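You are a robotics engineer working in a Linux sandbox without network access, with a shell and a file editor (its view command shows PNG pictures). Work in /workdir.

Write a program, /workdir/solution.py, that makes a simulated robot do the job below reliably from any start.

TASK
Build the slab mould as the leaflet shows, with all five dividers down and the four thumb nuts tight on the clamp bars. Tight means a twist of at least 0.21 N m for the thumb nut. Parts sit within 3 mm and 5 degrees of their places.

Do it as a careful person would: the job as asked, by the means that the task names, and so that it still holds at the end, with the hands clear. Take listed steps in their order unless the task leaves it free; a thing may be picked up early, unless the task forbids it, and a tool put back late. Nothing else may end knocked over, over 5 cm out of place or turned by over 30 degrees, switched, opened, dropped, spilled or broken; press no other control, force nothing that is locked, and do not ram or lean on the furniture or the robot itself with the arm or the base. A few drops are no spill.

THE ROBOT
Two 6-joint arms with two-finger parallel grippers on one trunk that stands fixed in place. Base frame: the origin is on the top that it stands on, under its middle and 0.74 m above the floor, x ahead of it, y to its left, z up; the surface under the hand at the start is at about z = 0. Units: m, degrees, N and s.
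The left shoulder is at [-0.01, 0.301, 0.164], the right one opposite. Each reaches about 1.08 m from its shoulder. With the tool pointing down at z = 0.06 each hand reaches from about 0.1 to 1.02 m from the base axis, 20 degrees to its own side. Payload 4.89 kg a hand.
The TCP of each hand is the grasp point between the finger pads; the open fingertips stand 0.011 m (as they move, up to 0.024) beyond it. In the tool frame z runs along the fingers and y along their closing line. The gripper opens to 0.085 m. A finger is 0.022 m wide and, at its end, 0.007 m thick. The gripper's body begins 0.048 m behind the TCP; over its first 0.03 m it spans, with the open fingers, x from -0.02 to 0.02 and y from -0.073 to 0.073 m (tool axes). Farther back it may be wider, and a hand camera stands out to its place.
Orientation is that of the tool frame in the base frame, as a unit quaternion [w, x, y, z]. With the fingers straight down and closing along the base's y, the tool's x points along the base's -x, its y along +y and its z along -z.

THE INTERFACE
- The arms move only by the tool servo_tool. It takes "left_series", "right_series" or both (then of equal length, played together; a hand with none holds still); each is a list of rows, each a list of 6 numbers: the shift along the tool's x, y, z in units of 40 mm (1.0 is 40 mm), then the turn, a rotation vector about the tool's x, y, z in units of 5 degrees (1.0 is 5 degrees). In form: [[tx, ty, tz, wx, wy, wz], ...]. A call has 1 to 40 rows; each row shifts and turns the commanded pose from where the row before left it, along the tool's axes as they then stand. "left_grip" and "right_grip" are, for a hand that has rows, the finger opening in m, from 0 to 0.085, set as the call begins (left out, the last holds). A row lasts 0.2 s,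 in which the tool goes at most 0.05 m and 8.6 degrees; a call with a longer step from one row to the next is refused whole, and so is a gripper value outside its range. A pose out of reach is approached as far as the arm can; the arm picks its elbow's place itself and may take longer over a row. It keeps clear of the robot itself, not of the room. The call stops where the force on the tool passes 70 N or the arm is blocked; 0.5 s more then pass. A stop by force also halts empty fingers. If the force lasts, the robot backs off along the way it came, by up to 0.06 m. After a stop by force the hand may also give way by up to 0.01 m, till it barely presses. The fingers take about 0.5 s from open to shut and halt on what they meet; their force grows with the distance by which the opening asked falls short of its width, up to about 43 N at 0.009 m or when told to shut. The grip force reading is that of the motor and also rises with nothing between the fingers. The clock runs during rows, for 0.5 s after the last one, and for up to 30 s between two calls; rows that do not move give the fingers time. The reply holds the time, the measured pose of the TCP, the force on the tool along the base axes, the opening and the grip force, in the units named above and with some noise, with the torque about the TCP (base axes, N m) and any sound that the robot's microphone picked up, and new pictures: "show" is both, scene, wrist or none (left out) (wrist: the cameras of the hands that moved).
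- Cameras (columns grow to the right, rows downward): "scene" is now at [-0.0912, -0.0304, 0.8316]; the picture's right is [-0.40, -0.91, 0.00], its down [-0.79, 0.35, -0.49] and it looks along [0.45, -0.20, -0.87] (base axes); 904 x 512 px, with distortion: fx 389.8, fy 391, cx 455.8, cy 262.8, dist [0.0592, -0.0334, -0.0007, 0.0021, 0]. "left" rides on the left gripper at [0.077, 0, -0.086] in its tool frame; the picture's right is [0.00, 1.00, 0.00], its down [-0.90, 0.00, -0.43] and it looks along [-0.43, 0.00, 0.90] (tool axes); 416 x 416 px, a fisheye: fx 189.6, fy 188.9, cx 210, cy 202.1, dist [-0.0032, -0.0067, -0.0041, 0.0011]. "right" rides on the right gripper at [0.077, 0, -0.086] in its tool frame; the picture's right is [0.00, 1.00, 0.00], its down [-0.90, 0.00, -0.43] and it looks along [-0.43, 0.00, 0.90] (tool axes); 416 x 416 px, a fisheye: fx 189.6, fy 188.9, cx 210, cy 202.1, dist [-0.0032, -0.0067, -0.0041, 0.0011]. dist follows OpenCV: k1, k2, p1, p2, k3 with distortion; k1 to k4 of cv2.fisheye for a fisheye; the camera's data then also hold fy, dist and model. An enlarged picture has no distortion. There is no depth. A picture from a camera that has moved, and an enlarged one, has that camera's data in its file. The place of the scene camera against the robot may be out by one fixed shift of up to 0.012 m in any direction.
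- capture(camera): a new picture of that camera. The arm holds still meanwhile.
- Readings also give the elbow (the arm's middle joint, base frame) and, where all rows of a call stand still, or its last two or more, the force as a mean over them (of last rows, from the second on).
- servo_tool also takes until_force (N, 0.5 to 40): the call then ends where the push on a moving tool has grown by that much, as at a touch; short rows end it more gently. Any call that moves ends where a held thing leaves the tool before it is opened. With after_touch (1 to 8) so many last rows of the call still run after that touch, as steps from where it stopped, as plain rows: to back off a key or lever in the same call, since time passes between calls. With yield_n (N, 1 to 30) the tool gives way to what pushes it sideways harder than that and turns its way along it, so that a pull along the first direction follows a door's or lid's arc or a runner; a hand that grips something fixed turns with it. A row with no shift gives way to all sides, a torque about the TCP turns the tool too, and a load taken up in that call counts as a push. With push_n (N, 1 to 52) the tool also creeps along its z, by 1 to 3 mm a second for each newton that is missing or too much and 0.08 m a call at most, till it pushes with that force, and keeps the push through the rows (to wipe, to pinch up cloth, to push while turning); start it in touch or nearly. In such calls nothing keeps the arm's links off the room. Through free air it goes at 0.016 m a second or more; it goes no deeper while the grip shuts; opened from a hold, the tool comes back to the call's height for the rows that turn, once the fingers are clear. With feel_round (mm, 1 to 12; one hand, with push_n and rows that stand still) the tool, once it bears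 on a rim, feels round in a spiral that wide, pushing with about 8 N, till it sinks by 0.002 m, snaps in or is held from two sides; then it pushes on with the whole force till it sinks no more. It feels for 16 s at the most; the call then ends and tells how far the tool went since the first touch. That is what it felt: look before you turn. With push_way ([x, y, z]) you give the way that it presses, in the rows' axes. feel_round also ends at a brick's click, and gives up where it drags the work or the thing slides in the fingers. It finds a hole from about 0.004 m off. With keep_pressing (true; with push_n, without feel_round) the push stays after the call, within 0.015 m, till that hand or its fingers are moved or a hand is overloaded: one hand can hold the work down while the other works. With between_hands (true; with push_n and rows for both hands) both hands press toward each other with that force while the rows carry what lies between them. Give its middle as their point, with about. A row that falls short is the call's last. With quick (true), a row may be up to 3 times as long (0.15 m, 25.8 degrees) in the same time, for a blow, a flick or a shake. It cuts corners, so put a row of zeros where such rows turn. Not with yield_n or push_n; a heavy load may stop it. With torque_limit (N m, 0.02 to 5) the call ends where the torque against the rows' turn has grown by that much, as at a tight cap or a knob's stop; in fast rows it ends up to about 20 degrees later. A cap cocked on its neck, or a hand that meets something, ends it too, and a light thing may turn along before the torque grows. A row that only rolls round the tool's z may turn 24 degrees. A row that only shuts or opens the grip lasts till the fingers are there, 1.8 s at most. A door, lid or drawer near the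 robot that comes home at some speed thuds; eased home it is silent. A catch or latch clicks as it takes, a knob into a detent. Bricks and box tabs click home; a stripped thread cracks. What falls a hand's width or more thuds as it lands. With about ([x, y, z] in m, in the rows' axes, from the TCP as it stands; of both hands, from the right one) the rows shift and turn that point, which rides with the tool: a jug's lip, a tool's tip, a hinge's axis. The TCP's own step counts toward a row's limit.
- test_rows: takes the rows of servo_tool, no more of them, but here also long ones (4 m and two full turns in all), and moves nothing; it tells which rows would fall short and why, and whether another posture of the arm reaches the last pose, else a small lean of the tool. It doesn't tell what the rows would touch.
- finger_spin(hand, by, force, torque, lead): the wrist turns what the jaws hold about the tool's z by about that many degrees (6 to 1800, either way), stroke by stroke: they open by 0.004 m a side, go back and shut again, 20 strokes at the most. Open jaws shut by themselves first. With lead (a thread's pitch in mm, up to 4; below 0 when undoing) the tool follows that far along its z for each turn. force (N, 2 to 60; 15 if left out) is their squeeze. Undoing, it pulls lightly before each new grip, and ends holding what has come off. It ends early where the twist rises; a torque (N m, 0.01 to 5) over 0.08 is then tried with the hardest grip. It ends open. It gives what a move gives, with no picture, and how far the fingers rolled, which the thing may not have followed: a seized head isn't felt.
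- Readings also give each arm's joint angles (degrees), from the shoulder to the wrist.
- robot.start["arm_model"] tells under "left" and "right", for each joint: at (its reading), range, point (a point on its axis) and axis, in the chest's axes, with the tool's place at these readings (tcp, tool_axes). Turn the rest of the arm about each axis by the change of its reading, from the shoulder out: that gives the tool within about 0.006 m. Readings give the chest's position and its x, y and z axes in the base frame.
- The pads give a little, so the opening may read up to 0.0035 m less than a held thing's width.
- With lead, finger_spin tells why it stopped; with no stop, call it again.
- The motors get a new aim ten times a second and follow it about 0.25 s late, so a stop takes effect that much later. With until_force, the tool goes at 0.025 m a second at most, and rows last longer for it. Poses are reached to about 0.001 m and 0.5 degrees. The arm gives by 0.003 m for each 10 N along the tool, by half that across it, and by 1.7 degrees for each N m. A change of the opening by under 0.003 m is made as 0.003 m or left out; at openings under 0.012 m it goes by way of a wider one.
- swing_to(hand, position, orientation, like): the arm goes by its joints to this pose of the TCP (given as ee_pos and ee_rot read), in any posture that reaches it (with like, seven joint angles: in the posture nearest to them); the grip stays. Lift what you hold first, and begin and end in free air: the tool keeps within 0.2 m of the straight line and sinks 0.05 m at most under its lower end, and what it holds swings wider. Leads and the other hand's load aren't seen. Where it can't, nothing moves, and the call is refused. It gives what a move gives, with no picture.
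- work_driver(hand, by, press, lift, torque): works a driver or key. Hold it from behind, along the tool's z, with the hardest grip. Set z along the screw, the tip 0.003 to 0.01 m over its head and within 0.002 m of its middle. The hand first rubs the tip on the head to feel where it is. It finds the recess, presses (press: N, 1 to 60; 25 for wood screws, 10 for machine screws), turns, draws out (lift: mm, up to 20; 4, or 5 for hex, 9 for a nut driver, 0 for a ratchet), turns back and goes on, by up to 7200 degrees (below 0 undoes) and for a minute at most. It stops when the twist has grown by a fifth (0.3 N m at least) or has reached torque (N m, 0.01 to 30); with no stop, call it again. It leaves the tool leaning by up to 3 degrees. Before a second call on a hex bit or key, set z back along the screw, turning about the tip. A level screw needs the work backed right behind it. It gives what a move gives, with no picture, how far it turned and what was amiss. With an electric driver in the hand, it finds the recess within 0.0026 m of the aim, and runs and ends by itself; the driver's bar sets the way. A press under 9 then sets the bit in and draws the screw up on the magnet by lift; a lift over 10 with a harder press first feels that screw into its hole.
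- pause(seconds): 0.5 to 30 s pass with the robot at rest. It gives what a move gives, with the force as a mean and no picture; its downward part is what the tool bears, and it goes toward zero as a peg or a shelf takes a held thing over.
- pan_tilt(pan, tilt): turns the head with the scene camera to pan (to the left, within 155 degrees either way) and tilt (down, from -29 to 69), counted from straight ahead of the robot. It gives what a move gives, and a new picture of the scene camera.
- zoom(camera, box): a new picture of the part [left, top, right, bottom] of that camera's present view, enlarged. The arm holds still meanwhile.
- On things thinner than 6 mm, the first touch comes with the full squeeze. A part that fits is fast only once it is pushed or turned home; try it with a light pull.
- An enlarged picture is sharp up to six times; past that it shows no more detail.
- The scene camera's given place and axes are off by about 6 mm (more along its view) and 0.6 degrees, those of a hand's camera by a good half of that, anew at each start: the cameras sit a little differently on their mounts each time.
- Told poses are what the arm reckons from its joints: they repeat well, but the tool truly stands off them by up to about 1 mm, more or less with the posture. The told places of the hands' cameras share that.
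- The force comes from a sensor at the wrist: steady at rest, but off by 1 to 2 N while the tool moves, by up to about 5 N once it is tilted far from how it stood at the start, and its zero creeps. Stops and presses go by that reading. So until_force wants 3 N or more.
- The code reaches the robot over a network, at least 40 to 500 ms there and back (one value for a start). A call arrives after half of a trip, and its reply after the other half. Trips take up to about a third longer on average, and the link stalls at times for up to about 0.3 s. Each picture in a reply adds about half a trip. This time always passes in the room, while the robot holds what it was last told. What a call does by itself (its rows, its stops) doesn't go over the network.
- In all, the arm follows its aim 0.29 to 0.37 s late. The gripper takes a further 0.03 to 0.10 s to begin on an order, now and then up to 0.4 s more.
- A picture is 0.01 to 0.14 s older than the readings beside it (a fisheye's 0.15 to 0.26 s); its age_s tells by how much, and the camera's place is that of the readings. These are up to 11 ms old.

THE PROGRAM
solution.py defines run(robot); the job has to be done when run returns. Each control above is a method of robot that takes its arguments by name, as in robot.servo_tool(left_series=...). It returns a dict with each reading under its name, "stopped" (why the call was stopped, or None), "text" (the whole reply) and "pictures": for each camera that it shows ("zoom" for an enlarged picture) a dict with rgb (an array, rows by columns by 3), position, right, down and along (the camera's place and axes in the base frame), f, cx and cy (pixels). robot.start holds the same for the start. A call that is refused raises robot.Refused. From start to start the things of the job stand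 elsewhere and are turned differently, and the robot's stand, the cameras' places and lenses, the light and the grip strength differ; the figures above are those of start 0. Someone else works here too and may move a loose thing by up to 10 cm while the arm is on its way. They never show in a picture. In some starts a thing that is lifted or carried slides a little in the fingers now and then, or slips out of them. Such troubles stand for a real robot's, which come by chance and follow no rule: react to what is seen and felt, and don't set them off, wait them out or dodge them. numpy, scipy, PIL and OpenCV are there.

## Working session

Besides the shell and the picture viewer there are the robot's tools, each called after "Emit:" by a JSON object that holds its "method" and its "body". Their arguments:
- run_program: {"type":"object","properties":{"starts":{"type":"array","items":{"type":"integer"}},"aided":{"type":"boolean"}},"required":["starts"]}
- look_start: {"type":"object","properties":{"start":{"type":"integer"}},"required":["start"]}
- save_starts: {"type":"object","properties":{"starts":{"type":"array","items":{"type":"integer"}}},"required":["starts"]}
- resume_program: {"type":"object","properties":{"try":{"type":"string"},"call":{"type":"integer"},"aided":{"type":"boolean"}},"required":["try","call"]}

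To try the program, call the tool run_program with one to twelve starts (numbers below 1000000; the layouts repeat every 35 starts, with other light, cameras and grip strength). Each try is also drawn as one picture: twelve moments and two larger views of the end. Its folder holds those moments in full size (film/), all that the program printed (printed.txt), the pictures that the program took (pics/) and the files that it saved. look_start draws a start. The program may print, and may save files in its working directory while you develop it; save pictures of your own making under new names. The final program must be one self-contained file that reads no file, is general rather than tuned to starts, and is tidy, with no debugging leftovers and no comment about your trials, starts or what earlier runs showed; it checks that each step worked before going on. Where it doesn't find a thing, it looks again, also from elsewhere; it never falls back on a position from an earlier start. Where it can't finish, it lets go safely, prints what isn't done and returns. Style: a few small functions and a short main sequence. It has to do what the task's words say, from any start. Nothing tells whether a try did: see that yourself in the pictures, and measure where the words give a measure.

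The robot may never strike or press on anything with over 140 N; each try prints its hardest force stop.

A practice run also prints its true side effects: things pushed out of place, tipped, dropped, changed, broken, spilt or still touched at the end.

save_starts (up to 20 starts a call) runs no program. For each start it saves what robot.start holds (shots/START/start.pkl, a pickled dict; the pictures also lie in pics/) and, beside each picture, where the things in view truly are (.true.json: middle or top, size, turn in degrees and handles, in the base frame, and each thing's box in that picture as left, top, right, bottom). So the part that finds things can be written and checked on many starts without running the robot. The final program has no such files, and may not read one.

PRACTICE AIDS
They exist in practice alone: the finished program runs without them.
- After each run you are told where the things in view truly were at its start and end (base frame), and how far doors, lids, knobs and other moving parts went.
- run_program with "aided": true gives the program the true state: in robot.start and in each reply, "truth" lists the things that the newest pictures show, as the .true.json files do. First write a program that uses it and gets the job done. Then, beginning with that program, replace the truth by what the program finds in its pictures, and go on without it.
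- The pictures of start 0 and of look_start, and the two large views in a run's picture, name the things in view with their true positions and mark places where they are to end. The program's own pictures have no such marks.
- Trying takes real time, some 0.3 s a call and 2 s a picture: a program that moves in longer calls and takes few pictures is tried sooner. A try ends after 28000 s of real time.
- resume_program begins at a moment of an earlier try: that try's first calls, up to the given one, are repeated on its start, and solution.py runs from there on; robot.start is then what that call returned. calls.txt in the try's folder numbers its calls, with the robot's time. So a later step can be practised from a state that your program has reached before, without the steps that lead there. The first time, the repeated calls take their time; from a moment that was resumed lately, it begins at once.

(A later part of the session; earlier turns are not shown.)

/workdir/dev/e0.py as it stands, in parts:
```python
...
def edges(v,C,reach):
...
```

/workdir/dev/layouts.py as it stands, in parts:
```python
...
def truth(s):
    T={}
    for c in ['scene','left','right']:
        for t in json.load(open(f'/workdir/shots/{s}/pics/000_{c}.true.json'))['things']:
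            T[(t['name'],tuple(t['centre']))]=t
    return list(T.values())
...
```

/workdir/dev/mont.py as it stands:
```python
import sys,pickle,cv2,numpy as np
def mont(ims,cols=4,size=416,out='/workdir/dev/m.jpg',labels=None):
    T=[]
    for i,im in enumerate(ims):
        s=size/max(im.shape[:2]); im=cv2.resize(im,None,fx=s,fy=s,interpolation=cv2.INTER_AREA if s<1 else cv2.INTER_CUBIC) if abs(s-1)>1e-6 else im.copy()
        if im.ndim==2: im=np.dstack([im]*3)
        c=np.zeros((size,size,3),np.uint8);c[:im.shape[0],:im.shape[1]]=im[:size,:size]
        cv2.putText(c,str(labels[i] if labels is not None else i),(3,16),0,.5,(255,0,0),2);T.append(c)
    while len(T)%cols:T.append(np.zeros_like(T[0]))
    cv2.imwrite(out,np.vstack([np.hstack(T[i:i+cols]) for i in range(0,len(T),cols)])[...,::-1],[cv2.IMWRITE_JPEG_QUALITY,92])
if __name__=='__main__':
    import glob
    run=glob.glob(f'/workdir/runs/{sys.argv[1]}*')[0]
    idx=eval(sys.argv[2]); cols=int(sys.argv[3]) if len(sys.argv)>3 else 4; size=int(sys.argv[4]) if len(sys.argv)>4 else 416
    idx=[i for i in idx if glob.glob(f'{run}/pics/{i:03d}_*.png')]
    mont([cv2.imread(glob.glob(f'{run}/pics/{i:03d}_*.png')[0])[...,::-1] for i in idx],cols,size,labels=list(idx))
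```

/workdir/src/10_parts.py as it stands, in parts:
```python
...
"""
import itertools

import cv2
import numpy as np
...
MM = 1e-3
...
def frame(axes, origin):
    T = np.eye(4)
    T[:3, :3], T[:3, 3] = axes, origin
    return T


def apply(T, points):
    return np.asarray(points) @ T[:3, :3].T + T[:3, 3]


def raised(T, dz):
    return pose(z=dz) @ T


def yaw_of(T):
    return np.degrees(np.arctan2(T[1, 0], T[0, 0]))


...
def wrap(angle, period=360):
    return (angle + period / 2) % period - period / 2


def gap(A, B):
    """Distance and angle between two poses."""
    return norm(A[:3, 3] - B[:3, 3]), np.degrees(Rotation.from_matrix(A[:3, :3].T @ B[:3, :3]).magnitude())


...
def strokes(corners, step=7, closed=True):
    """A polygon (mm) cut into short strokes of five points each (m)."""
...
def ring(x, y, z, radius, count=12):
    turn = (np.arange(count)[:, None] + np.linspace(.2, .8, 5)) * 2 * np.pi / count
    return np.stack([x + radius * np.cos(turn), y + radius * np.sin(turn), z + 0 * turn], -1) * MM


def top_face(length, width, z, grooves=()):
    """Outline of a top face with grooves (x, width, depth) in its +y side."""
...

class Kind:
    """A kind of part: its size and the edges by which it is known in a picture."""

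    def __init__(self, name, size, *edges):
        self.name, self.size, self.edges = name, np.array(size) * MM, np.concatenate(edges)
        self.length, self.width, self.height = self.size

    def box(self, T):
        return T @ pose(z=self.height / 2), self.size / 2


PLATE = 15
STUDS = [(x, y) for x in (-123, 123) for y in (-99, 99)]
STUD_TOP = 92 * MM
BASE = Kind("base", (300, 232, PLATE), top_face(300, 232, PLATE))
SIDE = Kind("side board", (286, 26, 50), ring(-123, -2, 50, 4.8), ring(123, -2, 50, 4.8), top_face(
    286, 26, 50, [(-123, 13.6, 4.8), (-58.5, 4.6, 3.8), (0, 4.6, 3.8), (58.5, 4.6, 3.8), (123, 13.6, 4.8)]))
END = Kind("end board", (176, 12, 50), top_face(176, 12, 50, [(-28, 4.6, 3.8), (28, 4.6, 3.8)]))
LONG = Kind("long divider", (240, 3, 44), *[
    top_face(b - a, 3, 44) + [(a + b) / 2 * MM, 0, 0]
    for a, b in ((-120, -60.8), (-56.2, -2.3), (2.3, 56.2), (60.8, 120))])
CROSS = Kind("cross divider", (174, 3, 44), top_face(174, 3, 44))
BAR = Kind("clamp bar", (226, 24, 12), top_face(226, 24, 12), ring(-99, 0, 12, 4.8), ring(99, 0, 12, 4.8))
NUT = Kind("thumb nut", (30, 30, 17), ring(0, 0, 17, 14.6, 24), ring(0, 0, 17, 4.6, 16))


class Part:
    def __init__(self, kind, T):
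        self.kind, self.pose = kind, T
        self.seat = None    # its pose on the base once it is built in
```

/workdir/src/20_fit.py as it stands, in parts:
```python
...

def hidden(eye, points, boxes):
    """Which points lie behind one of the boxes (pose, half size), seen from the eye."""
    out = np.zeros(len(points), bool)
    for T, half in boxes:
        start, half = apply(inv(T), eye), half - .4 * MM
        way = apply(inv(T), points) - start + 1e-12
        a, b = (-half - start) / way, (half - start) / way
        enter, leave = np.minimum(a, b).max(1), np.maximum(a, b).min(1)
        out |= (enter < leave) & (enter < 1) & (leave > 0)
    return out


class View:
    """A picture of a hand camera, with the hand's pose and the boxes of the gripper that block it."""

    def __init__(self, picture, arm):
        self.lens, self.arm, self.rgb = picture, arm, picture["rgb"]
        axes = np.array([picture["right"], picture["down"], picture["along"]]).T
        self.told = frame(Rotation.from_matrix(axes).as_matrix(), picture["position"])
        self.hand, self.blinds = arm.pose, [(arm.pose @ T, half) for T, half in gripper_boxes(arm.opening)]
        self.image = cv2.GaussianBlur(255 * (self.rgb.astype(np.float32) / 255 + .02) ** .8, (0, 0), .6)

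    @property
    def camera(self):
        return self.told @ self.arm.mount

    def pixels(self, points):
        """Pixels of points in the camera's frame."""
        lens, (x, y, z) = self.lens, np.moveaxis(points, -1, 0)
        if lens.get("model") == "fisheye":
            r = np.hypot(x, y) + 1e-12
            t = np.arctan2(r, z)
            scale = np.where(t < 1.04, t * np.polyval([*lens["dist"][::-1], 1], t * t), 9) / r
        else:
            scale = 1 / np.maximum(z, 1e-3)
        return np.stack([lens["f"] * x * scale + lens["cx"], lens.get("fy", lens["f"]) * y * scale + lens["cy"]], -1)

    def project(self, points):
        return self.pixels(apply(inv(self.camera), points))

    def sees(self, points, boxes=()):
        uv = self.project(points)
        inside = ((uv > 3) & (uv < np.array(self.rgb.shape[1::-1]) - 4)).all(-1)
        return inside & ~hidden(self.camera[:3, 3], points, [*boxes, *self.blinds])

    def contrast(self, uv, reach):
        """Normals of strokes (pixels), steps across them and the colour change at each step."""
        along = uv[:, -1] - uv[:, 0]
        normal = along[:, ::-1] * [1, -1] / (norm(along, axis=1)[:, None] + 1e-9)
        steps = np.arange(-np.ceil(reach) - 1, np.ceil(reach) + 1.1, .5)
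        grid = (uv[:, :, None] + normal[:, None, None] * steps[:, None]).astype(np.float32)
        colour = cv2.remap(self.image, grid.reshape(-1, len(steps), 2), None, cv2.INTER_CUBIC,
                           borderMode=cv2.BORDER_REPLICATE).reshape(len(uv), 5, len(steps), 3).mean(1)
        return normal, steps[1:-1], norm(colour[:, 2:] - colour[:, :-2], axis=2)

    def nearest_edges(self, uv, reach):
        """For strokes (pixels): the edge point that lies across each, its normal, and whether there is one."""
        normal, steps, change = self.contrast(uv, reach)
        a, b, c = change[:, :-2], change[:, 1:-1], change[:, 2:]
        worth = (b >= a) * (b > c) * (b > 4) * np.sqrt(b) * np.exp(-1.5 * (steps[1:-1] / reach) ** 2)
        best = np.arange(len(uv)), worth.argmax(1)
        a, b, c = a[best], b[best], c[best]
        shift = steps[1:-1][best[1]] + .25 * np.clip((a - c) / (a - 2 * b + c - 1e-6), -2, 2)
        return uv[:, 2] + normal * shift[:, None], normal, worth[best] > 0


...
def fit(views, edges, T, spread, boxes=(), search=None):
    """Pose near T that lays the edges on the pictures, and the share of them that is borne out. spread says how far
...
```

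View /workdir/dev/m.jpg

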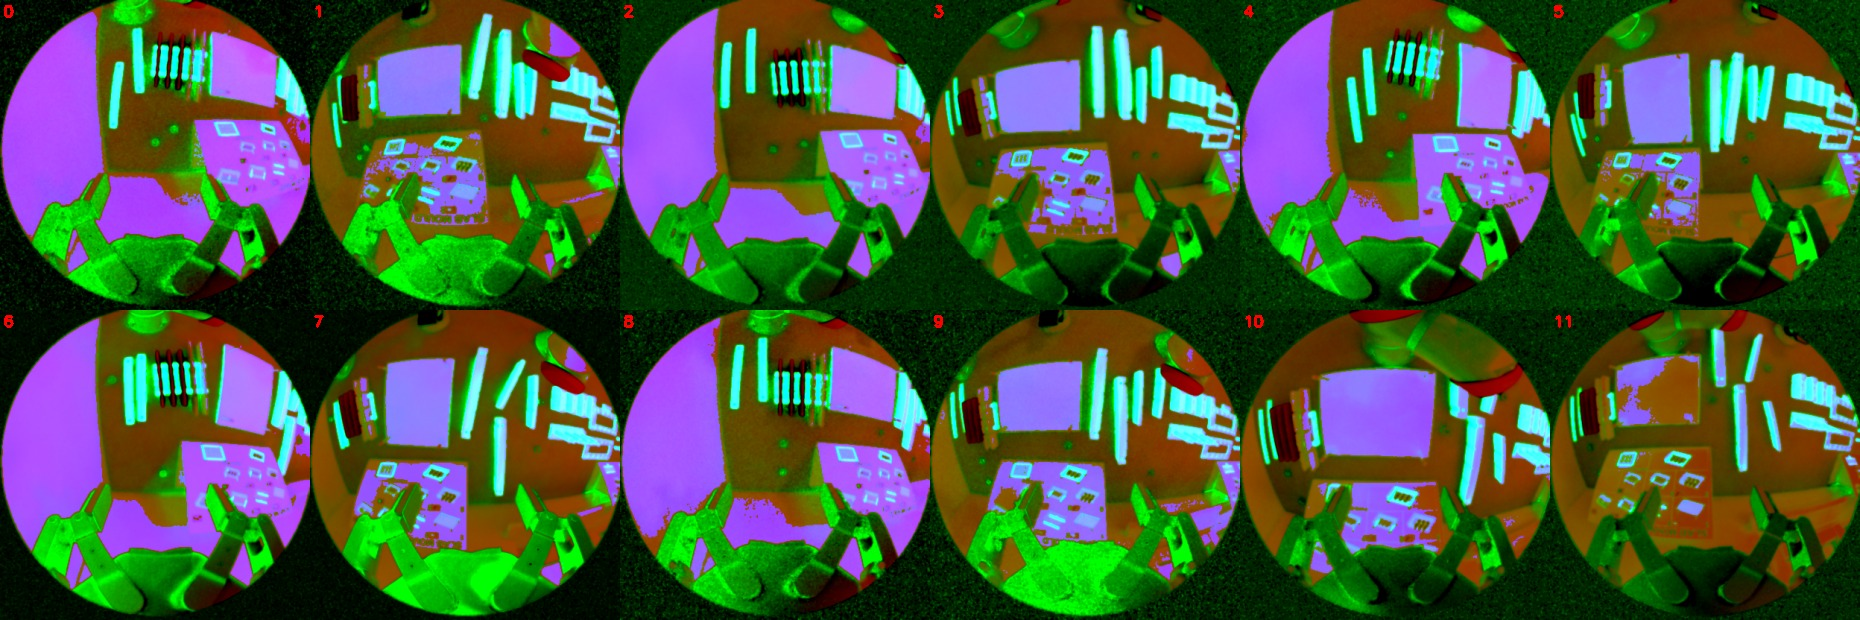

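```bash
cd /workdir; python3 - <<'E'
s=open('src/10_parts.py').read()
s=s[:s.index('class Kind:')]+'''class Kind:
    """A kind of part: how many there are, their size, their tint and the edges by which they are known."""

    def __init__(self, name, count, size, tint, edges, foot=0):
        self.name, self.count, self.tint, self.edges = name, count, tint, np.concatenate(edges)
        self.size, self.foot = np.array(size) * MM, foot * MM
        self.length, self.width, self.height = self.size

    def box(self, T):
        return T @ pose(z=self.height / 2), self.size / 2


SIDE_GROOVES = [(-123, 13.6, 4.8), (-58.5, 4.6, 3.8), (0, 4.6, 3.8), (58.5, 4.6, 3.8), (123, 13.6, 4.8)]
BASE = Kind("base", 1, (300, 232, 16), "pale", [top_face(300, 232, 16)])
SIDE = Kind("side board", 2, (286, 26, 50), "wood",
            [top_face(286, 26, 50, SIDE_GROOVES), ring(-123, -2, 50, 4.8), ring(123, -2, 50, 4.8)])
END = Kind("end board", 2, (176, 12, 50), "wood", [top_face(176, 12, 50, [(-28, 4.6, 3.8), (28, 4.6, 3.8)])])
LONG = Kind("long divider", 2, (240, 3, 44), "pale", [
    top_face(b - a, 3, 44) + [(a + b) / 2 * MM, 0, 0]
    for a, b in ((-120, -60.8), (-56.2, -2.3), (2.3, 56.2), (60.8, 120))], foot=6)
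CROSS = Kind("cross divider", 3, (174, 3, 44), "blue", [top_face(174, 3, 44)], foot=6)
BAR = Kind("clamp bar", 2, (226, 24, 12), "brown", [top_face(226, 24, 12), ring(-99, 0, 12, 4.8), ring(99, 0, 12, 4.8)])
NUT = Kind("thumb nut", 4, (30, 30, 17), "dark", [ring(0, 0, 17, 14.6, 24), ring(0, 0, 17, 4.6, 16)])
RACK = Kind("rack", 1, (100, 164, 24), "wood", [top_face(100, 164, 24)])
ORDER = (SIDE, END, LONG, CROSS, BAR, NUT)

STUD_TOP, RIM = .092, .066
STUDS = np.array([(x, y, 0.) for x in (-.123, .123) for y in (-.099, .099)])
SEATS = {SIDE: [pose(0, -.097, .016), pose(0, .097, .016, 180)],
         END: [pose(-.123, 0, .016, -90), pose(.123, 0, .016, 90)],
         LONG: [pose(0, y, .016) for y in (-.028, .028)],
         CROSS: [pose(x, 0, .016, 90) for x in (0, -.0585, .0585)],
         BAR: [pose(x, 0, RIM, 90) for x in (-.123, .123)],
         NUT: [pose(x, y, .078) for x, y, _ in STUDS]}


class Part:
    def __init__(self, kind, T):
        self.kind, self.pose = kind, T
        self.slot = None    # which of its kind's seats it has taken
        self.seat = None    # its pose on the base, once it is built in

    @property
    def box(self):
        return self.kind.box(self.pose)


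'''
open('src/10_parts.py','w').write(s)
E
cat > src/15_body.py <<'E'
# ---------------------------------------------------------------- the robot's body as balls

TIP = 25 * MM    # how far nearly shut fingers reach below the hand's origin
POLE = np.array([(0, 0, .04, .052)] + [(-.22 * max(0, z - .1), 0, z, .032) for z in np.arange(.09, .7, .04)]
                + [(-.1, 0, .82, .1)])


def hand_balls(opening):
    """Balls (x, y, z, radius) that fill the gripper, in the hand's frame; the last two are its camera."""
    w, up = opening / 2 / MM, 12 * (opening / .085) ** 2.5
    finger = [(x, w + 3.5, up - 20.5, 4.5) for x in (-7, 0, 7)]
    finger += [(x, w + 6.5, up + z, 7.5) for x in (-5, 5) for z in (-12, 0, 12)]
    finger += [(0, w + 19, up + 27, 18), (0, w / 2 + 42, 50, 19), (0, w / 4 + 50, 74, 20)]
    finger += [(x, w * .7 + 7, 40, 14) for x in (-9, 9)]
    rest = [(0, 0, 76, 36), (0, 0, 110, 46), (0, 0, 150, 46), (0, 0, 195, 48), (0, 0, 242, 58),
            (-83, 0, 104, 22), (-55, 0, 125, 22)]
    return np.array([(x, s * y, z, r) for s in (-1, 1) for x, y, z, r in finger] + rest) * MM


def part_balls(kind):
    """Balls that fill a part, in its own frame."""
    r = max(kind.width / 2, .008)
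    xs = np.linspace(-1, 1, 1 + int(kind.length / .032) * 2) * (kind.length / 2 - r)
    zs = (.008, kind.height - .008) if kind.height > .02 else (kind.height / 2,)
    return np.array([(x, 0, z, r + .005) for x in xs for z in zs])


def carried(T, balls):
    """Balls of a moving frame at each of its poses."""
    T = np.asarray(T)
    centres = balls[:, :3] @ np.swapaxes(T[..., :3, :3], -1, -2) + T[..., None, :3, 3]
    return np.concatenate([centres, balls[:, 3:] + 0 * centres[..., :1]], -1)


def ball_overlap(a, b):
    """How deep two sets of balls cut into each other, for each pose."""
    square = (a[..., None, :3] ** 2).sum(-1) + (b[..., None, :, :3] ** 2).sum(-1)
    apart = np.sqrt(abs(square - 2 * a[..., :3] @ np.swapaxes(b[..., :3], -1, -2)))
    return (a[..., None, 3] + b[..., None, :, 3] - apart).max((-1, -2))


def box_overlap(balls, boxes):
    """How deep balls cut into boxes (pose, half size), for each pose."""
    deepest = np.full(balls.shape[:-2], -1.)
    for T, half in boxes:
        out = abs((balls[..., :3] - T[:3, 3]) @ T[:3, :3]) - half
        apart = np.sqrt((np.maximum(out, 0) ** 2).sum(-1)) + np.minimum(out.max(-1), 0)
        deepest = np.maximum(deepest, (balls[..., 3] - apart).max(-1))
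    return deepest


class Linkage:
    """Where an arm's links are for given poses of its hand, with the elbow up."""

    def __init__(self, shoulder):
        self.shoulder, self.sign = shoulder, -np.sign(shoulder[1])

    def heading(self, hands):
        wrist = hands[..., :3, 3] + .242 * hands[..., :3, 2] - self.shoulder
        aside = np.arcsin(np.minimum(1, .127 / norm(wrist[..., :2], axis=-1)))
        return np.degrees(np.arctan2(wrist[..., 1], wrist[..., 0]) - self.sign * aside)

    def links(self, hands):
        """Balls of the wrist, of the forearm and of the upper arm, and how far each pose is out of range."""
        turn = np.radians(self.heading(hands))
        ahead = np.stack([np.cos(turn), np.sin(turn), 0 * turn], 1)
        aside = self.sign * np.cross([0, 0, 1], ahead)
        wrist = hands[:, :3, 3] + .242 * hands[:, :3, 2]
        pin = self.sign * np.cross(aside, hands[:, :3, 2])
        pin /= norm(pin, axis=1)[:, None] + 1e-9
        corner = wrist - .1 * pin
        end = corner - .127 * aside
        span = norm(end - self.shoulder, axis=1)
        rise = (np.arctan2(end[:, 2] - self.shoulder[2], ((end - self.shoulder) * ahead).sum(1))
                + np.arccos(np.clip((.425 ** 2 + span ** 2 - .392 ** 2) / (.85 * span), -1, 1)))
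        upper = ahead * np.cos(rise)[:, None] + np.outer(np.sin(rise), [0, 0, 1])
        elbow, top = self.shoulder + .425 * upper, self.shoulder + .137 * aside
        roll = np.degrees(np.arccos(np.clip((pin * hands[:, :3, 0]).sum(1), -1, 1)))
        excess = np.max([span - .808, .125 - span, .165 - norm((wrist - self.shoulder)[:, :2], axis=1),
                         (roll - 168) * 2 * MM], 0)
        groups = ([(wrist - .05 * pin, .05), (corner, .058), (corner - .045 * aside, .058), (end + .04 * aside, .058)],
                  [(end + (elbow - end) * s, .062 + .015 * s) for s in np.linspace(0, 1, 7)],
                  [(top + upper * s, .088) for s in (0, .03, .06, .1, .15, .22, .32, .425)]
                  + [(self.shoulder - [0, 0, s] + 0 * top, .086) for s in (0, .05, .1, .15)])
        return *[np.stack([np.c_[c, r + 0 * span] for c, r in group], 1) for group in groups], excess

    def balls(self, hands, opening, load=None):
        """All balls of arm, hand and load at each pose, and how far the arm there is in its own way."""
        hands = np.asarray(hands)
        wrist, forearm, upper, excess = self.links(hands)
        tool = carried(hands, hand_balls(opening) if load is None else np.r_[hand_balls(opening), load])
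        outer = np.concatenate([tool, wrist], 1)
        every = np.concatenate([outer, forearm, upper], 1)
        return every, 3 * np.max([excess, ball_overlap(outer, upper) + .008, ball_overlap(every, POLE) + .005], 0)


E
python3 - <<'E'
s=open('/workdir/src/20_fit.py').read()
a,b=s.index('class View:'),s.index('    def contrast(')
s=s[:a]+'''class View:
    """A picture of a hand camera, with the pose of the hand and the balls of the robot that may block it."""

    def __init__(self, picture, arm):
        self.lens, self.arm, self.rgb, self.told = picture, arm, picture["rgb"], camera_pose(picture)
        self.hand = self.told @ inv(arm.bracket)
        self.body = np.concatenate([arm.body(), arm.other.body()])
        self.image = cv2.GaussianBlur(255 * (self.rgb.astype(np.float32) / 255 + .02) ** .7, (0, 0), .6)

    @property
    def camera(self):
        return self.told @ self.arm.mount

    @cached_property
    def clear(self):
        """The pixels that show something other than the robot."""
        lens, size = self.lens, self.rgb.shape[1::-1]
        u, v = np.meshgrid(*[np.arange(1.5, n, 4) for n in size])
        x, y = (u - lens["cx"]) / lens["f"], (v - lens["cy"]) / lens.get("fy", lens["f"])
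        r = np.hypot(x, y) + 1e-9
        off = r if lens.get("model") == "fisheye" else np.arctan(r)
        rays = np.stack([x / r * np.sin(off), y / r * np.sin(off), np.cos(off)], -1)
        balls = carried(inv(self.told), self.body)
        balls = balls[norm(balls[:, :3], axis=1) > balls[:, 3] + .03]
        blocked = (rays @ balls[:, :3].T > np.sqrt((balls[:, :3] ** 2).sum(1) - balls[:, 3] ** 2)).any(-1)
        return cv2.resize(np.float32(blocked | (off > 1.02)), size) < .3

    @cached_property
    def tints(self):
        """For each tint, how strongly each pixel shows it, with the grey table as the measure."""
        colour = np.log(cv2.GaussianBlur(self.rgb.astype(np.float32), (0, 0), .7) + 10)
        table = self.from_above(colour, pose(.38, self.told[1, 3]), .01, 32).reshape(-1, 3)
        table = table[table[:, 1] >= np.nanpercentile(table[:, 1], 15)]
        table = table[np.argsort(table[:, 0] - table[:, 2])[len(table) // 10:len(table) * 4 // 10 + 1]]
        red, light, blue = np.moveaxis(colour - table.mean(0), -1, 0)
        warm = red - blue
        return {"pale": 3 * light - 4 * np.clip(abs(warm) - .3, 0, .4),
                "wood": np.clip(5 * warm - .8, 0, 1) * np.clip(2.5 + 3 * light, .8, 4),
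                "brown": np.clip(7 * (red - light), 0, 2.2) * np.clip(3 * light + 4.5, 0, 1),
                "blue": np.clip(-5 * warm - .3, 0, 1) * np.clip(3 + 2 * light, 1, 4),
                "dark": -2.5 * light - 4 * np.maximum(abs(warm - .15) - .4, 0),
                "coloured": np.float32((abs(warm - .03) > .33) & (light > -1.1))}

    def pixels(self, points):
        """Pixels of points in the camera's frame."""
        lens, (x, y, z) = self.lens, np.moveaxis(points, -1, 0)
        if lens.get("model") == "fisheye":
            r = np.hypot(x, y) + 1e-12
            t = np.arctan2(r, z)
            scale = np.where(t < 1.1, t * np.polyval([*lens["dist"][::-1], 1], t * t), 9) / r
        else:
            scale = 1 / np.maximum(z, 1e-3)
        return np.stack([lens["f"] * x * scale + lens["cx"], lens.get("fy", lens["f"]) * y * scale + lens["cy"]], -1)

    def project(self, points):
        return self.pixels(apply(inv(self.camera), points))

    def shows(self, uv):
        return cv2.remap(np.uint8(self.clear), np.float32(uv), None, cv2.INTER_NEAREST) > 0

    def sees(self, points, boxes=()):
        return self.shows(self.project(points)[None])[0] & ~hidden(self.camera[:3, 3], points, boxes)

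    def from_above(self, image, T, cell, count):
        """The image laid on the x-y plane of T, count cells to each side; NaN where that is out of sight."""
        x, y = np.meshgrid(*[np.arange(-count, count + 1) * cell] * 2)
        uv = np.float32(self.project(apply(T, np.stack([x, y, 0 * x], -1))))
        plan = cv2.remap(image, uv, None, cv2.INTER_LINEAR)
        plan[~self.shows(uv)] = np.nan
        return plan

'''+s[b:]
s=s.replace('''def hidden(''','''def camera_pose(picture):
    axes = np.array([picture["right"], picture["down"], picture["along"]]).T
    return frame(Rotation.from_matrix(axes).as_matrix(), picture["position"])


def hidden(''')
open('/workdir/src/20_fit.py','w').write(s)
s=open('/workdir/src/10_parts.py').read().replace('import itertools\n','import itertools\nfrom functools import cached_property\n');open('/workdir/src/10_parts.py','w').write(s)
E
cat > src/25_find.py <<'E'
# ---------------------------------------------------------------- finding things in a picture

CELL, CELLS = 2 * MM, 210


def slid(plan, x, y):
    """The plan's values at an offset (m) from each cell."""
    return cv2.warpAffine(plan, np.float32([[1, 0, -x / CELL], [0, 1, -y / CELL]]), plan.shape[::-1])


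def peaks(score, count, least, apart):
    score = score.copy()
    for _ in range(count):
        _, best, _, (column, row) = cv2.minMaxLoc(score)
        if best < least:
            return
        cv2.circle(score, (column, row), round(apart / CELL), 0, -1)
        yield best, pose((column - CELLS) * CELL, (row - CELLS) * CELL)


def match_outline(view, tint, centre, sides, yaws, least=.55):
    """Places (score, pose) near centre, best first, where a level outline has the tint inside and not outside. A side
    of the outline is (x, y, inward axis, inward sign, length, weight)."""
    plan, found = view.from_above(view.tints[tint], centre, CELL, CELLS), []
    for yaw in yaws:
        turned = cv2.warpAffine(plan, cv2.getRotationMatrix2D((CELLS, CELLS), float(yaw), 1), plan.shape,
                                borderValue=np.nan)
        steps = [np.clip(cv2.patchNaNs(np.roll(turned, -2, 1 - k) - np.roll(turned, 2, 1 - k), 0), -1, 1) for k in (0, 1)]
        lines = {(k, length): cv2.blur(steps[k], (1, round(length / CELL))[::1 - 2 * k])
                 for k, length in {(side[2], side[4]) for side in sides}}
        score = sum(sign * weight * slid(lines[k, length], x, y) for x, y, k, sign, length, weight in sides)
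        found += [(s, centre @ pose(yaw=yaw) @ T) for s, T in peaks(cv2.blur(score, (3, 3)), 4, least, .016)]
    kept = []
    for s, T in sorted(found, key=lambda f: -f[0]):
        if all((abs((inv(K) @ T)[:2, 3]) > [.06, .018]).any() for _, K in kept):
            kept.append((s, T))
    return kept


def match_discs(view, centre):
    """Places (score, pose) of dark discs as wide as a nut."""
    plan = cv2.blur(view.from_above(view.tints["dark"], centre, CELL, CELLS), (2, 2))
    rim = [np.clip(np.nan_to_num(slid(plan, *way * .0095) - slid(plan, *way * .021)), -1, 1)
           for way in ring(0, 0, 0, 1000)[:, 2, :2]]
    score = np.sort(rim, 0)[:9].mean(0) * (plan > .8)
    return [(s, centre @ T) for s, T in peaks(cv2.blur(score, (3, 3)), 5, .3, .025)]


def locate(view, kind, T, boxes=(), doubt=.008):
    """A standing part's pose near T, with its grooves on the side where they show, and how well it is borne out."""
    turn = 0 if kind is NUT else min(4., np.degrees(doubt / kind.length * 1.5))
    spread = dict(x=.01, y=.01, yaw=turn + .01)
    fits = [fit([view], kind.edges, T @ pose(yaw=flip), spread, boxes, dict(x=doubt * 1.3, y=doubt, yaw=turn))
            for flip in ((0, 180) if kind in (SIDE, END) else (0,))]
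    return max(fits, key=lambda f: f[1])


def spot(view, kind, boxes=(), near=None):
    """Parts of a kind that the picture shows, as (trust, pose)."""
    centre = pose(*((.38, view.told[1, 3]) if near is None else near), kind.foot + kind.height)
    if kind is NUT:
        matches = match_discs(view, centre)
    else:
        x, y = kind.length / 2, max(kind.width / 2, .004)
        sides = [(0, -s * y, 1, s, kind.length, .35) for s in (-1, 1)] + [(-s * x, 0, 0, s, kind.width, .15) for s in (-1, 1)]
        matches = match_outline(view, kind.tint, centre, sides, np.arange(-90, 90, 2.5))
    found = []
    for score, T in matches[:6]:
        if not hidden(view.told[:3, 3], T[None, :3, 3], boxes)[0]:
            T, share = locate(view, kind, raised(T, -kind.height), boxes, .004 if kind is NUT else .008)
            found.append((score * share, T))
    return found


def leaflet_boxes(T):
    """The two leaves of the standing leaflet, from the middle of its front edge."""
    return [(T @ pose(.095 + s * .0475, 0, .133, pitch=-s * 19.6), np.array([.003, .216, .144])) for s in (-1, 1)]


def find_room(views):
    """Boxes for the leaflet and for the walls at the table's far and right edges."""
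    def best(centre, sides, yaws, least, fits=lambda T: True):
        found = [f for v in views for f in match_outline(v, "pale", centre(v), sides, yaws, least) if fits(f[1])]
        return [max(found, key=lambda f: f[0])[1]] if found else []

    front = [(0, 0, 0, 1, .42, .6), (.016, -.2125, 1, 1, .03, .2), (.016, .2125, 1, -1, .03, .2)]
    leaflet = best(lambda v: pose(.5, v.told[1, 3]), front, np.arange(-20, 21), .72)
    far = best(lambda v: pose(.6, v.told[1, 3]), [(0, 0, 0, 1, .25, 1)], [0], .6, lambda T: T[0, 3] > .62)
    right = best(lambda v: pose(.35, v.told[1, 3] - .3), [(0, 0, 1, -1, .5, 1)], [0], .7, lambda T: T[1, 3] < -.5)
    return ([box for T in leaflet for box in leaflet_boxes(T)]
            + [(pose(T[0, 3] + .5), np.array([.51, 2, 2])) for T in far]
            + [(pose(0, T[1, 3] - .5), np.array([2, .495, 2])) for T in right])


E
cat > src/30_arm.py <<'E'
# ---------------------------------------------------------------- driving an arm

TOOL = np.diag([-1., 1., -1., 1.])


class Trouble(Exception):
    """A step did not go as it should."""


def between(A, B, step=.048, turn=8.3):
    """Poses along the straight way from A to B, B included."""
    spin = Rotation.from_matrix(A[:3, :3].T @ B[:3, :3]).as_rotvec()
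    count = int(max(1, np.ceil(gap(A, B)[0] / step), np.ceil(np.degrees(norm(spin)) / turn)))
    return [frame(A[:3, :3] @ Rotation.from_rotvec(spin * s).as_matrix(), A[:3, 3] + (B - A)[:3, 3] * s)
            for s in np.arange(1, count + 1) / count]


class Arm:
    """One arm with its gripper and camera. aim is the commanded pose of the hand, pose the measured one."""

    def __init__(self, robot, side, readings):
        self.robot, self.side, self.readings, self.other = robot, side, readings, None
        self.linkage = Linkage(np.add(readings["arm_model"][side]["point"][0], readings["chest position"]))
        self.aim = self.pose
        self.bracket = inv(self.pose) @ camera_pose(readings["pictures"][side])
        self.mount, self.calibrated = np.eye(4), False    # where the camera truly is, from where it is told to be
        self.held, self.hold = None, None    # the part in the fingers and its pose in the hand's frame

    def reading(self, name):
        return np.array(self.readings[f"{self.side}_{name}"], float)

    @property
    def pose(self):
        w, x, y, z = self.reading("ee_rot")
        return frame(Rotation.from_quat([x, y, z, w]).as_matrix(), self.reading("ee_pos")) @ TOOL

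    @property
    def opening(self):
        return float(np.clip(self.reading("gripper_width"), 0, .085))

    @property
    def load(self):
        return carried(self.hold, part_balls(self.held.kind)) if self.held else None

    def body(self):
        return self.linkage.balls([self.pose], self.opening)[0][0]

    def rows(self, poses):
        steps = [TOOL @ inv(A) @ B @ TOOL for A, B in zip([self.aim, *poses], poses)]
        return [[*map(float, S[:3, 3] / .04), *map(float, Rotation.from_matrix(S[:3, :3]).as_rotvec(degrees=True) / 5)]
                for S in steps]

    def follow(self, poses, grip=None, **options):
        """Send the hand through the poses. Returns why it stopped early, or None."""
        if grip is not None:
            options[f"{self.side}_grip"] = float(min(grip, .085))
        for i in range(0, len(poses), 40):
            start, end = self.aim, poses[i:i + 40][-1]
            reply = self.robot.servo_tool(**{f"{self.side}_series": self.rows(poses[i:i + 40])}, **options)
            self.readings.update(reply)
            stop = reply["stopped"] or ("out of reach" if "out of reach" in reply["text"] else None)
            if stop and "row's line" in stop:
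                way = (end - start)[:3, 3]
                self.aim = pose(*way * (way @ (self.pose - end)[:3, 3]) / (way @ way + 1e-12)) @ end
            else:
                self.aim = self.pose if stop or "push_n" in options else end
            if stop:
                return stop
        return None

    def move(self, *goals, rest=0, **options):
        poses = [T for A, B in zip([self.aim, *goals], goals) for T in between(A, B)]
        return self.follow(poses + poses[-1:] * rest, **options)

    def grip(self, opening):
        self.follow([self.aim], grip=opening)

    def look(self):
        """A picture taken with the hand at rest."""
        for _ in range(3):
            view = View(self.robot.capture(camera=self.side)["pictures"][self.side], self)
            shift, turn = gap(view.hand, self.pose)
            if shift < .4 * MM and turn < .25:
                break
            self.follow([self.aim])
        return view

    def zoom(self, view, point, half=35):
        u, v = np.clip(view.project(point), half, np.array(view.rgb.shape[1::-1]) - half).astype(int).tolist()
        reply = self.robot.zoom(camera=self.side, box=[u - half, v - half, u + half, v + half])
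        return View(reply["pictures"]["zoom"], self)


E
cat src/[123]* > dev/core.py
cat > dev/d0.py <<'E'
from core import *
import pickle,time
from layouts import truth
np.set_printoptions(precision=3,suppress=True,linewidth=170)
K={'slab mould base':BASE,'side board':SIDE,'end board':END,'long divider':LONG,'cross divider':CROSS,'clamp bar':BAR,'thumb nut':NUT}
ims=[]
for s in (3,9,16,22,25,26):
    L,S=pickle.load(open(f'../runs/011_start{s}/log.pkl','rb'));rd=dict(S)
    A,B=Arm(None,'right',rd),Arm(None,'left',rd);A.other=B;rd['left_ee_pos']=[.3,.6,.38]
    V=[]
    for l in L:
        if l['box'] is None: rd['right_ee_pos']=l['pos'];V.append(View(l['pic'],A))
    ims.append((V[-1].rgb*(.5+.5*V[-1].clear[...,None])+(~V[-1].clear[...,None])*[60,0,0]).astype(np.uint8))
    t0=time.time();print('==',s,[(b[0][:2,3],round(yaw_of(b[0]))) for b in find_room(V)][1:])
    for name,k in K.items():
        T=[t for t in truth(s) if t['name']==name];hit=[[] for t in T];fp=[]
        for v in V:
            for sc,P in spot(v,k):
                d=[norm(P[:2,3]-t['centre'][:2]) for t in T];j=np.argmin(d)
                if d[j]<.012: hit[j].append('%.2f'%sc+('f' if k in(SIDE,END) and abs(wrap(yaw_of(P)-T[j]['yaw']))>90 else ''))
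                else: fp.append((round(float(sc),2),round(float(d[j]),3)))
        print(name[:9],' | '.join(' '.join(h) for h in hit),' FP',sorted(fp)[::-1][:4])
    print(time.time()-t0)
from mont import mont
mont(ims,3)
E
cd dev; python3 d0.py
```

```text
== 3 [(array([0.6, 0. ]), 4), (array([1.192, 0.   ]), 0), (array([ 0.   , -1.043]), 0)]
slab moul 0.66 0.94 0.96 0.95  FP [(0.44, 0.073), (0.4, 0.108), (0.4, 0.096), (0.37, 0.079)]
side boar 0.57 0.63 0.97 | 0.70 0.95  FP [(0.53, 0.316), (0.42, 0.676), (0.39, 0.706), (0.38, 0.242)]
end board 0.99 0.94 | 0.91f 0.63  FP [(0.61, 0.189), (0.56, 0.5), (0.54, 0.51), (0.54, 0.174)]
long divi 0.76 0.88 0.67 0.62 | 0.87 0.82 0.80 0.71  FP [(0.59, 0.062), (0.58, 0.06), (0.57, 0.061), (0.56, 0.533)]
cross div 0.97 0.95 0.72 | 0.93 0.89 0.69 | 0.97 0.81 0.70  FP []
clamp bar 0.76 0.79 0.69 | 0.88 0.80  FP [(0.52, 0.582), (0.37, 0.664), (0.34, 0.722)]
thumb nut  |  |  |   FP []
6.574421644210815
== 9 [(array([ 0.349, -0.419]), 0), (array([1.242, 0.   ]), 0), (array([ 0.   , -1.393]), 0)]
slab moul 0.83 0.94 0.97 0.97 0.83  FP [(0.51, 0.093), (0.46, 0.082), (0.44, 0.058), (0.42, 0.067)]
side boar 0.58 0.78 0.99 0.79 0.88 | 0.70 0.98 0.92 0.86  FP [(0.62, 0.543), (0.61, 0.578), (0.57, 0.553), (0.49, 0.356)]
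end board 0.99 0.98 0.97 0.97 | 1.00 0.95 0.86  FP [(0.67, 0.211), (0.63, 0.222), (0.58, 0.52), (0.55, 0.2)]
long divi 0.86 0.92 0.69 0.57 | 0.94 0.95 0.80 0.64  FP [(0.56, 0.057), (0.53, 0.055), (0.52, 0.418), (0.52, 0.25)]
cross div 0.98 0.95 0.66 | 0.95 0.83 0.59 | 0.97 0.83 0.67  FP [(0.55, 0.024)]
clamp bar 0.92 0.77 | 0.76 0.63  FP [(0.53, 0.606), (0.42, 0.808), (0.38, 0.803), (0.34, 0.751)]
thumb nut  |  |  |   FP []
9.924209594726562
== 16 [(array([ 0.663, -0.403]), 2), (array([1.238, 0.   ]), 0), (array([ 0.   , -1.391]), 0)]
slab moul 0.62 0.89 0.93 0.96 0.59  FP [(0.43, 0.316), (0.31, 0.073)]
side boar 0.97 0.99 0.98 0.98 0.97 | 0.98 0.96 0.92 0.86  FP [(0.65, 0.565), (0.64, 0.551), (0.59, 0.552), (0.54, 0.638)]
end board 1.00 1.00 1.00 0.99 | 1.00 1.00 0.98 0.87  FP [(0.87, 0.172), (0.76, 0.176), (0.68, 0.185), (0.67, 0.458)]
long divi 0.81 0.91 0.68 0.59 | 0.77 0.87 0.79  FP [(0.61, 0.447), (0.58, 0.448), (0.56, 0.28), (0.55, 0.447)]
cross div 0.97 0.96 0.73 | 0.90 0.89 0.68 | 0.95 0.83 0.56  FP []
clamp bar 0.93 0.81 0.68 | 0.88 0.81  FP [(0.53, 0.659), (0.52, 0.603), (0.5, 0.667), (0.5, 0.604)]
thumb nut  |  |  |   FP []
9.421456813812256
== 22 [(array([ 0.667, -0.103]), -2), (array([1.242, 0.   ]), 0), (array([ 0.   , -1.093]), 0)]
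slab moul 0.57 0.98 0.96 0.97 0.56  FP []
side boar 0.92 0.96 0.98 0.75 | 0.99 0.98 0.81  FP [(0.53, 0.332), (0.49, 0.061), (0.48, 0.056), (0.45, 0.342)]
end board 0.80 0.99 0.80 | 0.98 1.00 0.80  FP [(0.73, 0.207), (0.71, 0.196), (0.62, 0.209), (0.57, 0.435)]
long divi 0.77 0.88 0.67 0.60 | 0.85 0.71 0.81 0.70  FP [(0.59, 0.371), (0.56, 0.509), (0.55, 0.508), (0.54, 0.508)]
cross div 0.95 0.96 0.77 | 0.92 0.89 0.73 | 0.91 0.82 0.74  FP []
clamp bar 0.87 0.74 0.65 | 0.86 0.80 0.57  FP [(0.49, 0.553), (0.48, 0.576), (0.47, 0.764), (0.46, 0.971)]
thumb nut  |  |  |   FP []
8.238735914230347
== 25 [(array([ 0.667, -0.049]), -3), (array([1.236, 0.   ]), 0), (array([ 0.  , -1.09]), 0)]
slab moul 0.56 0.59 0.65 0.76 0.48  FP [(0.4, 0.059), (0.37, 0.07), (0.34, 0.092), (0.33, 0.099)]
side boar 0.89 0.90 0.84 0.76 | 0.88 0.87 0.81  FP [(0.54, 0.301), (0.47, 0.316)]
end board 0.98 0.98 0.97 | 0.63 0.63  FP [(0.74, 0.211), (0.67, 0.194), (0.56, 0.122), (0.54, 0.451)]
long divi 0.81 0.77 0.64 0.57 | 0.80 0.71 0.72 0.69  FP [(0.57, 0.382), (0.55, 0.375), (0.55, 0.061), (0.54, 0.235)]
cross div 0.95 0.95 0.77 | 0.94 0.90 0.72 | 0.93 0.81 0.72  FP []
clamp bar 0.83 0.90 0.69 | 0.88 0.80  FP [(0.56, 0.569), (0.49, 0.574), (0.45, 0.667), (0.36, 0.7)]
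thumb nut  |  |  |   FP []
8.155914306640625
== 26 [(array([ 0.615, -0.495]), 0), (array([1.194, 0.   ]), 0)]
slab moul 0.67 0.67 0.85 0.87 0.59  FP [(0.41, 0.072), (0.4, 0.07), (0.35, 0.07)]
side boar  | 0.85 0.84 0.77 0.77  FP [(0.66, 0.54), (0.62, 0.549), (0.48, 0.328), (0.45, 0.617)]
end board 0.97 0.52 0.77 | 0.89 0.88 0.88 0.96 0.96 0.83  FP [(0.66, 0.141), (0.6, 0.197), (0.59, 0.148), (0.58, 0.159)]
long divi 0.57 0.57 0.63 0.56 | 0.66 0.69 0.74 0.65  FP [(0.49, 0.771), (0.49, 0.199), (0.49, 0.062), (0.47, 0.292)]
cross div 0.60 0.60 0.72 | 0.56 0.58 0.64 | 0.69 0.65 0.70  FP []
clamp bar 0.77 |   FP [(0.46, 1.004), (0.45, 0.674), (0.44, 0.674), (0.41, 0.671)]
thumb nut  |  |  |   FP []
9.848133563995361
```

View /workdir/dev/m.jpg

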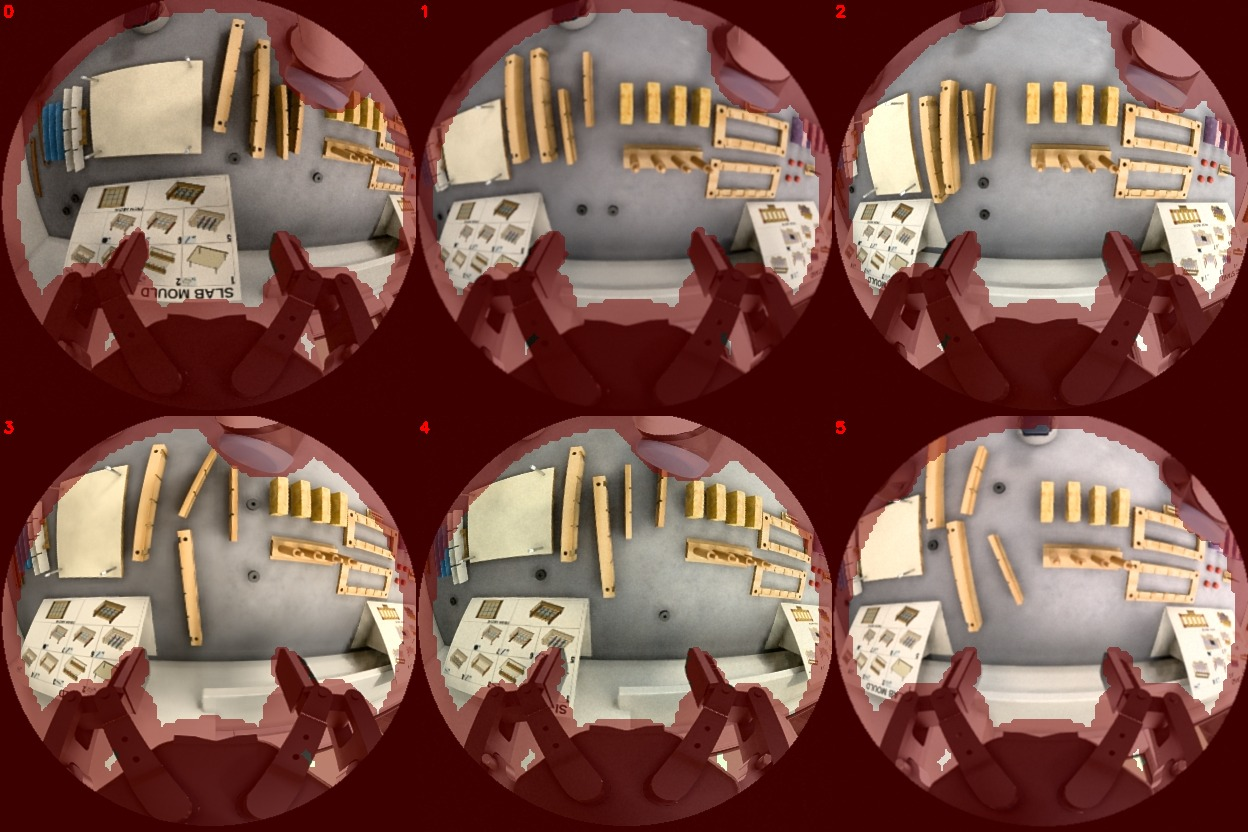

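```bash
cd /workdir; python3 - <<'E'
def sub(f,a,b):
    s=open(f).read();assert a in s,a;open(f,'w').write(s.replace(a,b))
f='src/25_find.py'
sub(f,'cv2.blur(view.from_above(view.tints["dark"], centre, CELL, CELLS), (2, 2))','view.from_above(view.tints["dark"], centre, CELL, CELLS)')
sub(f,'''            found.append((score * share, T))
''','''            found.append((score * share * evenness(view, kind, T), T))
''')
sub(f,'''def spot(''','''def evenness(view, kind, T):
    """1 where the part's tint runs unbroken along its top, down to a half where it does not."""
    line = apply(T, [(x * kind.length, 0, kind.height) for x in np.linspace(-.38, .38, 40)])
    uv = np.float32(view.project(line[view.sees(line)]))
    if len(uv) < 10:
        return .5
    low, middle = np.percentile(cv2.remap(view.tints[kind.tint], uv[None], None, cv2.INTER_LINEAR), [12, 50])
    return 1. if kind is LONG else 1 - np.clip(middle - low - .8, 0, 1) / 2


def spot(''')
sub(f,'''    def best(centre, sides, yaws, least, fits=lambda T: True):
        found = [f for v in views for f in match_outline(v, "pale", centre(v), sides, yaws, least) if fits(f[1])]
        return [max(found, key=lambda f: f[0])[1]] if found else []

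    front = [(0, 0, 0, 1, .42, .6), (.016, -.2125, 1, 1, .03, .2), (.016, .2125, 1, -1, .03, .2)]
    leaflet = best(lambda v: pose(.5, v.told[1, 3]), front, np.arange(-20, 21), .72)
    far = best(lambda v: pose(.6, v.told[1, 3]), [(0, 0, 0, 1, .25, 1)], [0], .6, lambda T: T[0, 3] > .62)
    right = best(lambda v: pose(.35, v.told[1, 3] - .3), [(0, 0, 1, -1, .5, 1)], [0], .7, lambda T: T[1, 3] < -.5)
''','''    def best(x, y, sides, yaws, trust):
        found = [(score * trust(v, T), T) for v in views
                 for score, T in match_outline(v, "pale", pose(x, v.told[1, 3] + y), sides, yaws)[:8]]
        return [T for score, T in sorted(found, key=lambda f: -f[0])[:1] if score > .62]

    face = strokes([(0, -212.5, 1), (0, 212.5, 1), (95, 212.5, 266), (95, -212.5, 266)], 12)
    front = [(0, 0, 0, 1, .42, .7), (.016, -.2125, 1, 1, .03, .15), (.016, .2125, 1, -1, .03, .15)]
    leaflet = best(.5, 0, front, np.arange(-20, 21), lambda v, T: fit([v], face, T, dict(x=.005, y=.005, yaw=1))[1])
    far = best(.6, 0, [(0, 0, 0, 1, .25, 1)], [0], lambda v, T: T[0, 3] > .62)
    right = best(.35, -.3, [(0, 0, 1, -1, .5, 1)], [0], lambda v, T: T[1, 3] < -.5)
''')
sub(f,'np.array([.51, 2, 2])','np.array([.53, 2, 2])')
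f='src/20_fit.py'
sub(f,'"pale": 3 * light - 4 * np.clip(abs(warm) - .3, 0, .4)','"pale": 3 * light - 3 * np.minimum(abs(warm - .18), .6)')
sub(f,'off > 1.02','off > 1.05')
sub('dev/d0.py','for b in find_room(V)][1:]','for b in find_room(V)][1:]');sub('dev/d0.py','for sc,P in spot(v,k):','for sc,P in spot(v,k,room[:2]):');sub('dev/d0.py','t0=time.time();','t0=time.time();room=find_room(V);')
E
cat > dev/ed.py <<'E'
def sub(f,a,b):
    f=f if '/' in f else __import__('glob').glob(f'/workdir/src/{f}*')[0]
    s=open(f).read();assert s.count(a)==1,(s.count(a),a);open(f,'w').write(s.replace(a,b))
def cut(f,a,b,new):
    f=f if '/' in f else __import__('glob').glob(f'/workdir/src/{f}*')[0]
    s=open(f).read();assert s.count(a)==1,(s.count(a),a);i=s.index(a);j=s.index(b,i+1) if b else len(s);open(f,'w').write(s[:i]+new+s[j:])
E
cat src/[123]* > dev/core.py; cd dev; python3 d0.py | grep -E "==|slab|thumb|end b"
```

```text
== 3 [(array([ 0.836, -0.363]), -1), (array([1.192, 0.   ]), 0), (array([ 0.   , -1.043]), 0)]
slab moul 0.80 0.96 0.97 0.97  FP [(0.23, 0.073), (0.23, 0.07), (0.19, 0.113), (0.19, 0.079)]
end board 0.99 0.94 | 0.91f 0.63  FP [(0.61, 0.189), (0.56, 0.5), (0.54, 0.51), (0.54, 0.174)]
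thumb nut  | 0.91 | 0.97 0.95 0.88 | 0.80 0.90 0.85  FP [(0.79, 0.163), (0.76, 0.289), (0.7, 0.168), (0.68, 0.162)]
== 9 [(array([ 0.344, -0.291]), 1), (array([1.242, 0.   ]), 0), (array([ 0.   , -1.393]), 0)]
slab moul   FP []
end board 0.97 0.97 | 1.00 0.95 0.86  FP [(0.67, 0.211), (0.63, 0.222), (0.57, 0.52), (0.55, 0.2)]
thumb nut 0.67 0.86 | 0.90 0.90 | 0.97 0.94 0.88 0.70 | 0.90 0.88 0.88  FP [(0.8, 0.014), (0.73, 0.013), (0.64, 0.298), (0.63, 0.153)]
== 16 [(array([ 0.659, -0.404]), 1), (array([1.238, 0.   ]), 0), (array([ 0.   , -1.391]), 0)]
slab moul 0.63 0.90 0.95 0.97 0.63  FP [(0.36, 0.059)]
end board 1.00 1.00 1.00 0.99 | 1.00 1.00 0.98 0.87  FP [(0.87, 0.172), (0.76, 0.176), (0.68, 0.185), (0.67, 0.458)]
thumb nut 1.00 0.93 | 0.99 0.88 | 1.00 0.97 0.95 | 1.00  FP [(0.85, 0.013), (0.83, 0.014), (0.72, 0.263), (0.68, 0.122)]
== 22 [(array([ 0.665, -0.1  ]), -2), (array([1.242, 0.   ]), 0), (array([ 0.   , -1.091]), 0)]
slab moul 0.62 0.98 0.98 0.98 0.59  FP []
end board 0.97 0.99 0.80 | 1.00 1.00 0.80  FP [(0.73, 0.207), (0.71, 0.196), (0.61, 0.209), (0.57, 0.435)]
thumb nut 0.77 | 0.85 0.74 | 0.88 0.77 | 0.97 0.97  FP [(0.7, 0.269), (0.68, 0.119), (0.57, 0.258), (0.52, 0.226)]
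== 25 [(array([ 0.88 , -0.418]), -1), (array([1.236, 0.   ]), 0), (array([ 0.  , -1.09]), 0)]
slab moul 0.68 0.62 0.69 0.79 0.55  FP [(0.23, 0.073), (0.21, 0.059), (0.2, 0.07), (0.18, 0.092)]
end board 0.98 0.98 0.97 | 0.75 0.63  FP [(0.74, 0.211), (0.67, 0.194), (0.56, 0.122), (0.54, 0.203)]
thumb nut 0.69 | 0.98 1.00 0.95 | 0.97 0.90 | 1.00 1.00  FP [(0.9, 0.017), (0.9, 0.014), (0.89, 0.015), (0.72, 0.265)]
== 26 [(array([ 0.837, -0.006]), 0), (array([1.194, 0.   ]), 0), (array([ 0.   , -1.485]), 0)]
slab moul 0.69 0.70 0.87 0.90 0.68  FP [(0.2, 0.072), (0.2, 0.07), (0.18, 0.082), (0.18, 0.07)]
end board 0.97 0.63 0.77 | 0.90 0.88 0.89 0.96 0.96 0.83  FP [(0.66, 0.141), (0.6, 0.197), (0.59, 0.148), (0.58, 0.159)]
thumb nut 0.78 0.94 1.00 | 0.47 0.83 1.00 0.88 | 0.77 0.77 0.78 | 0.75 0.75 0.82  FP [(0.78, 0.019), (0.62, 0.214), (0.61, 0.26), (0.61, 0.26)]
```

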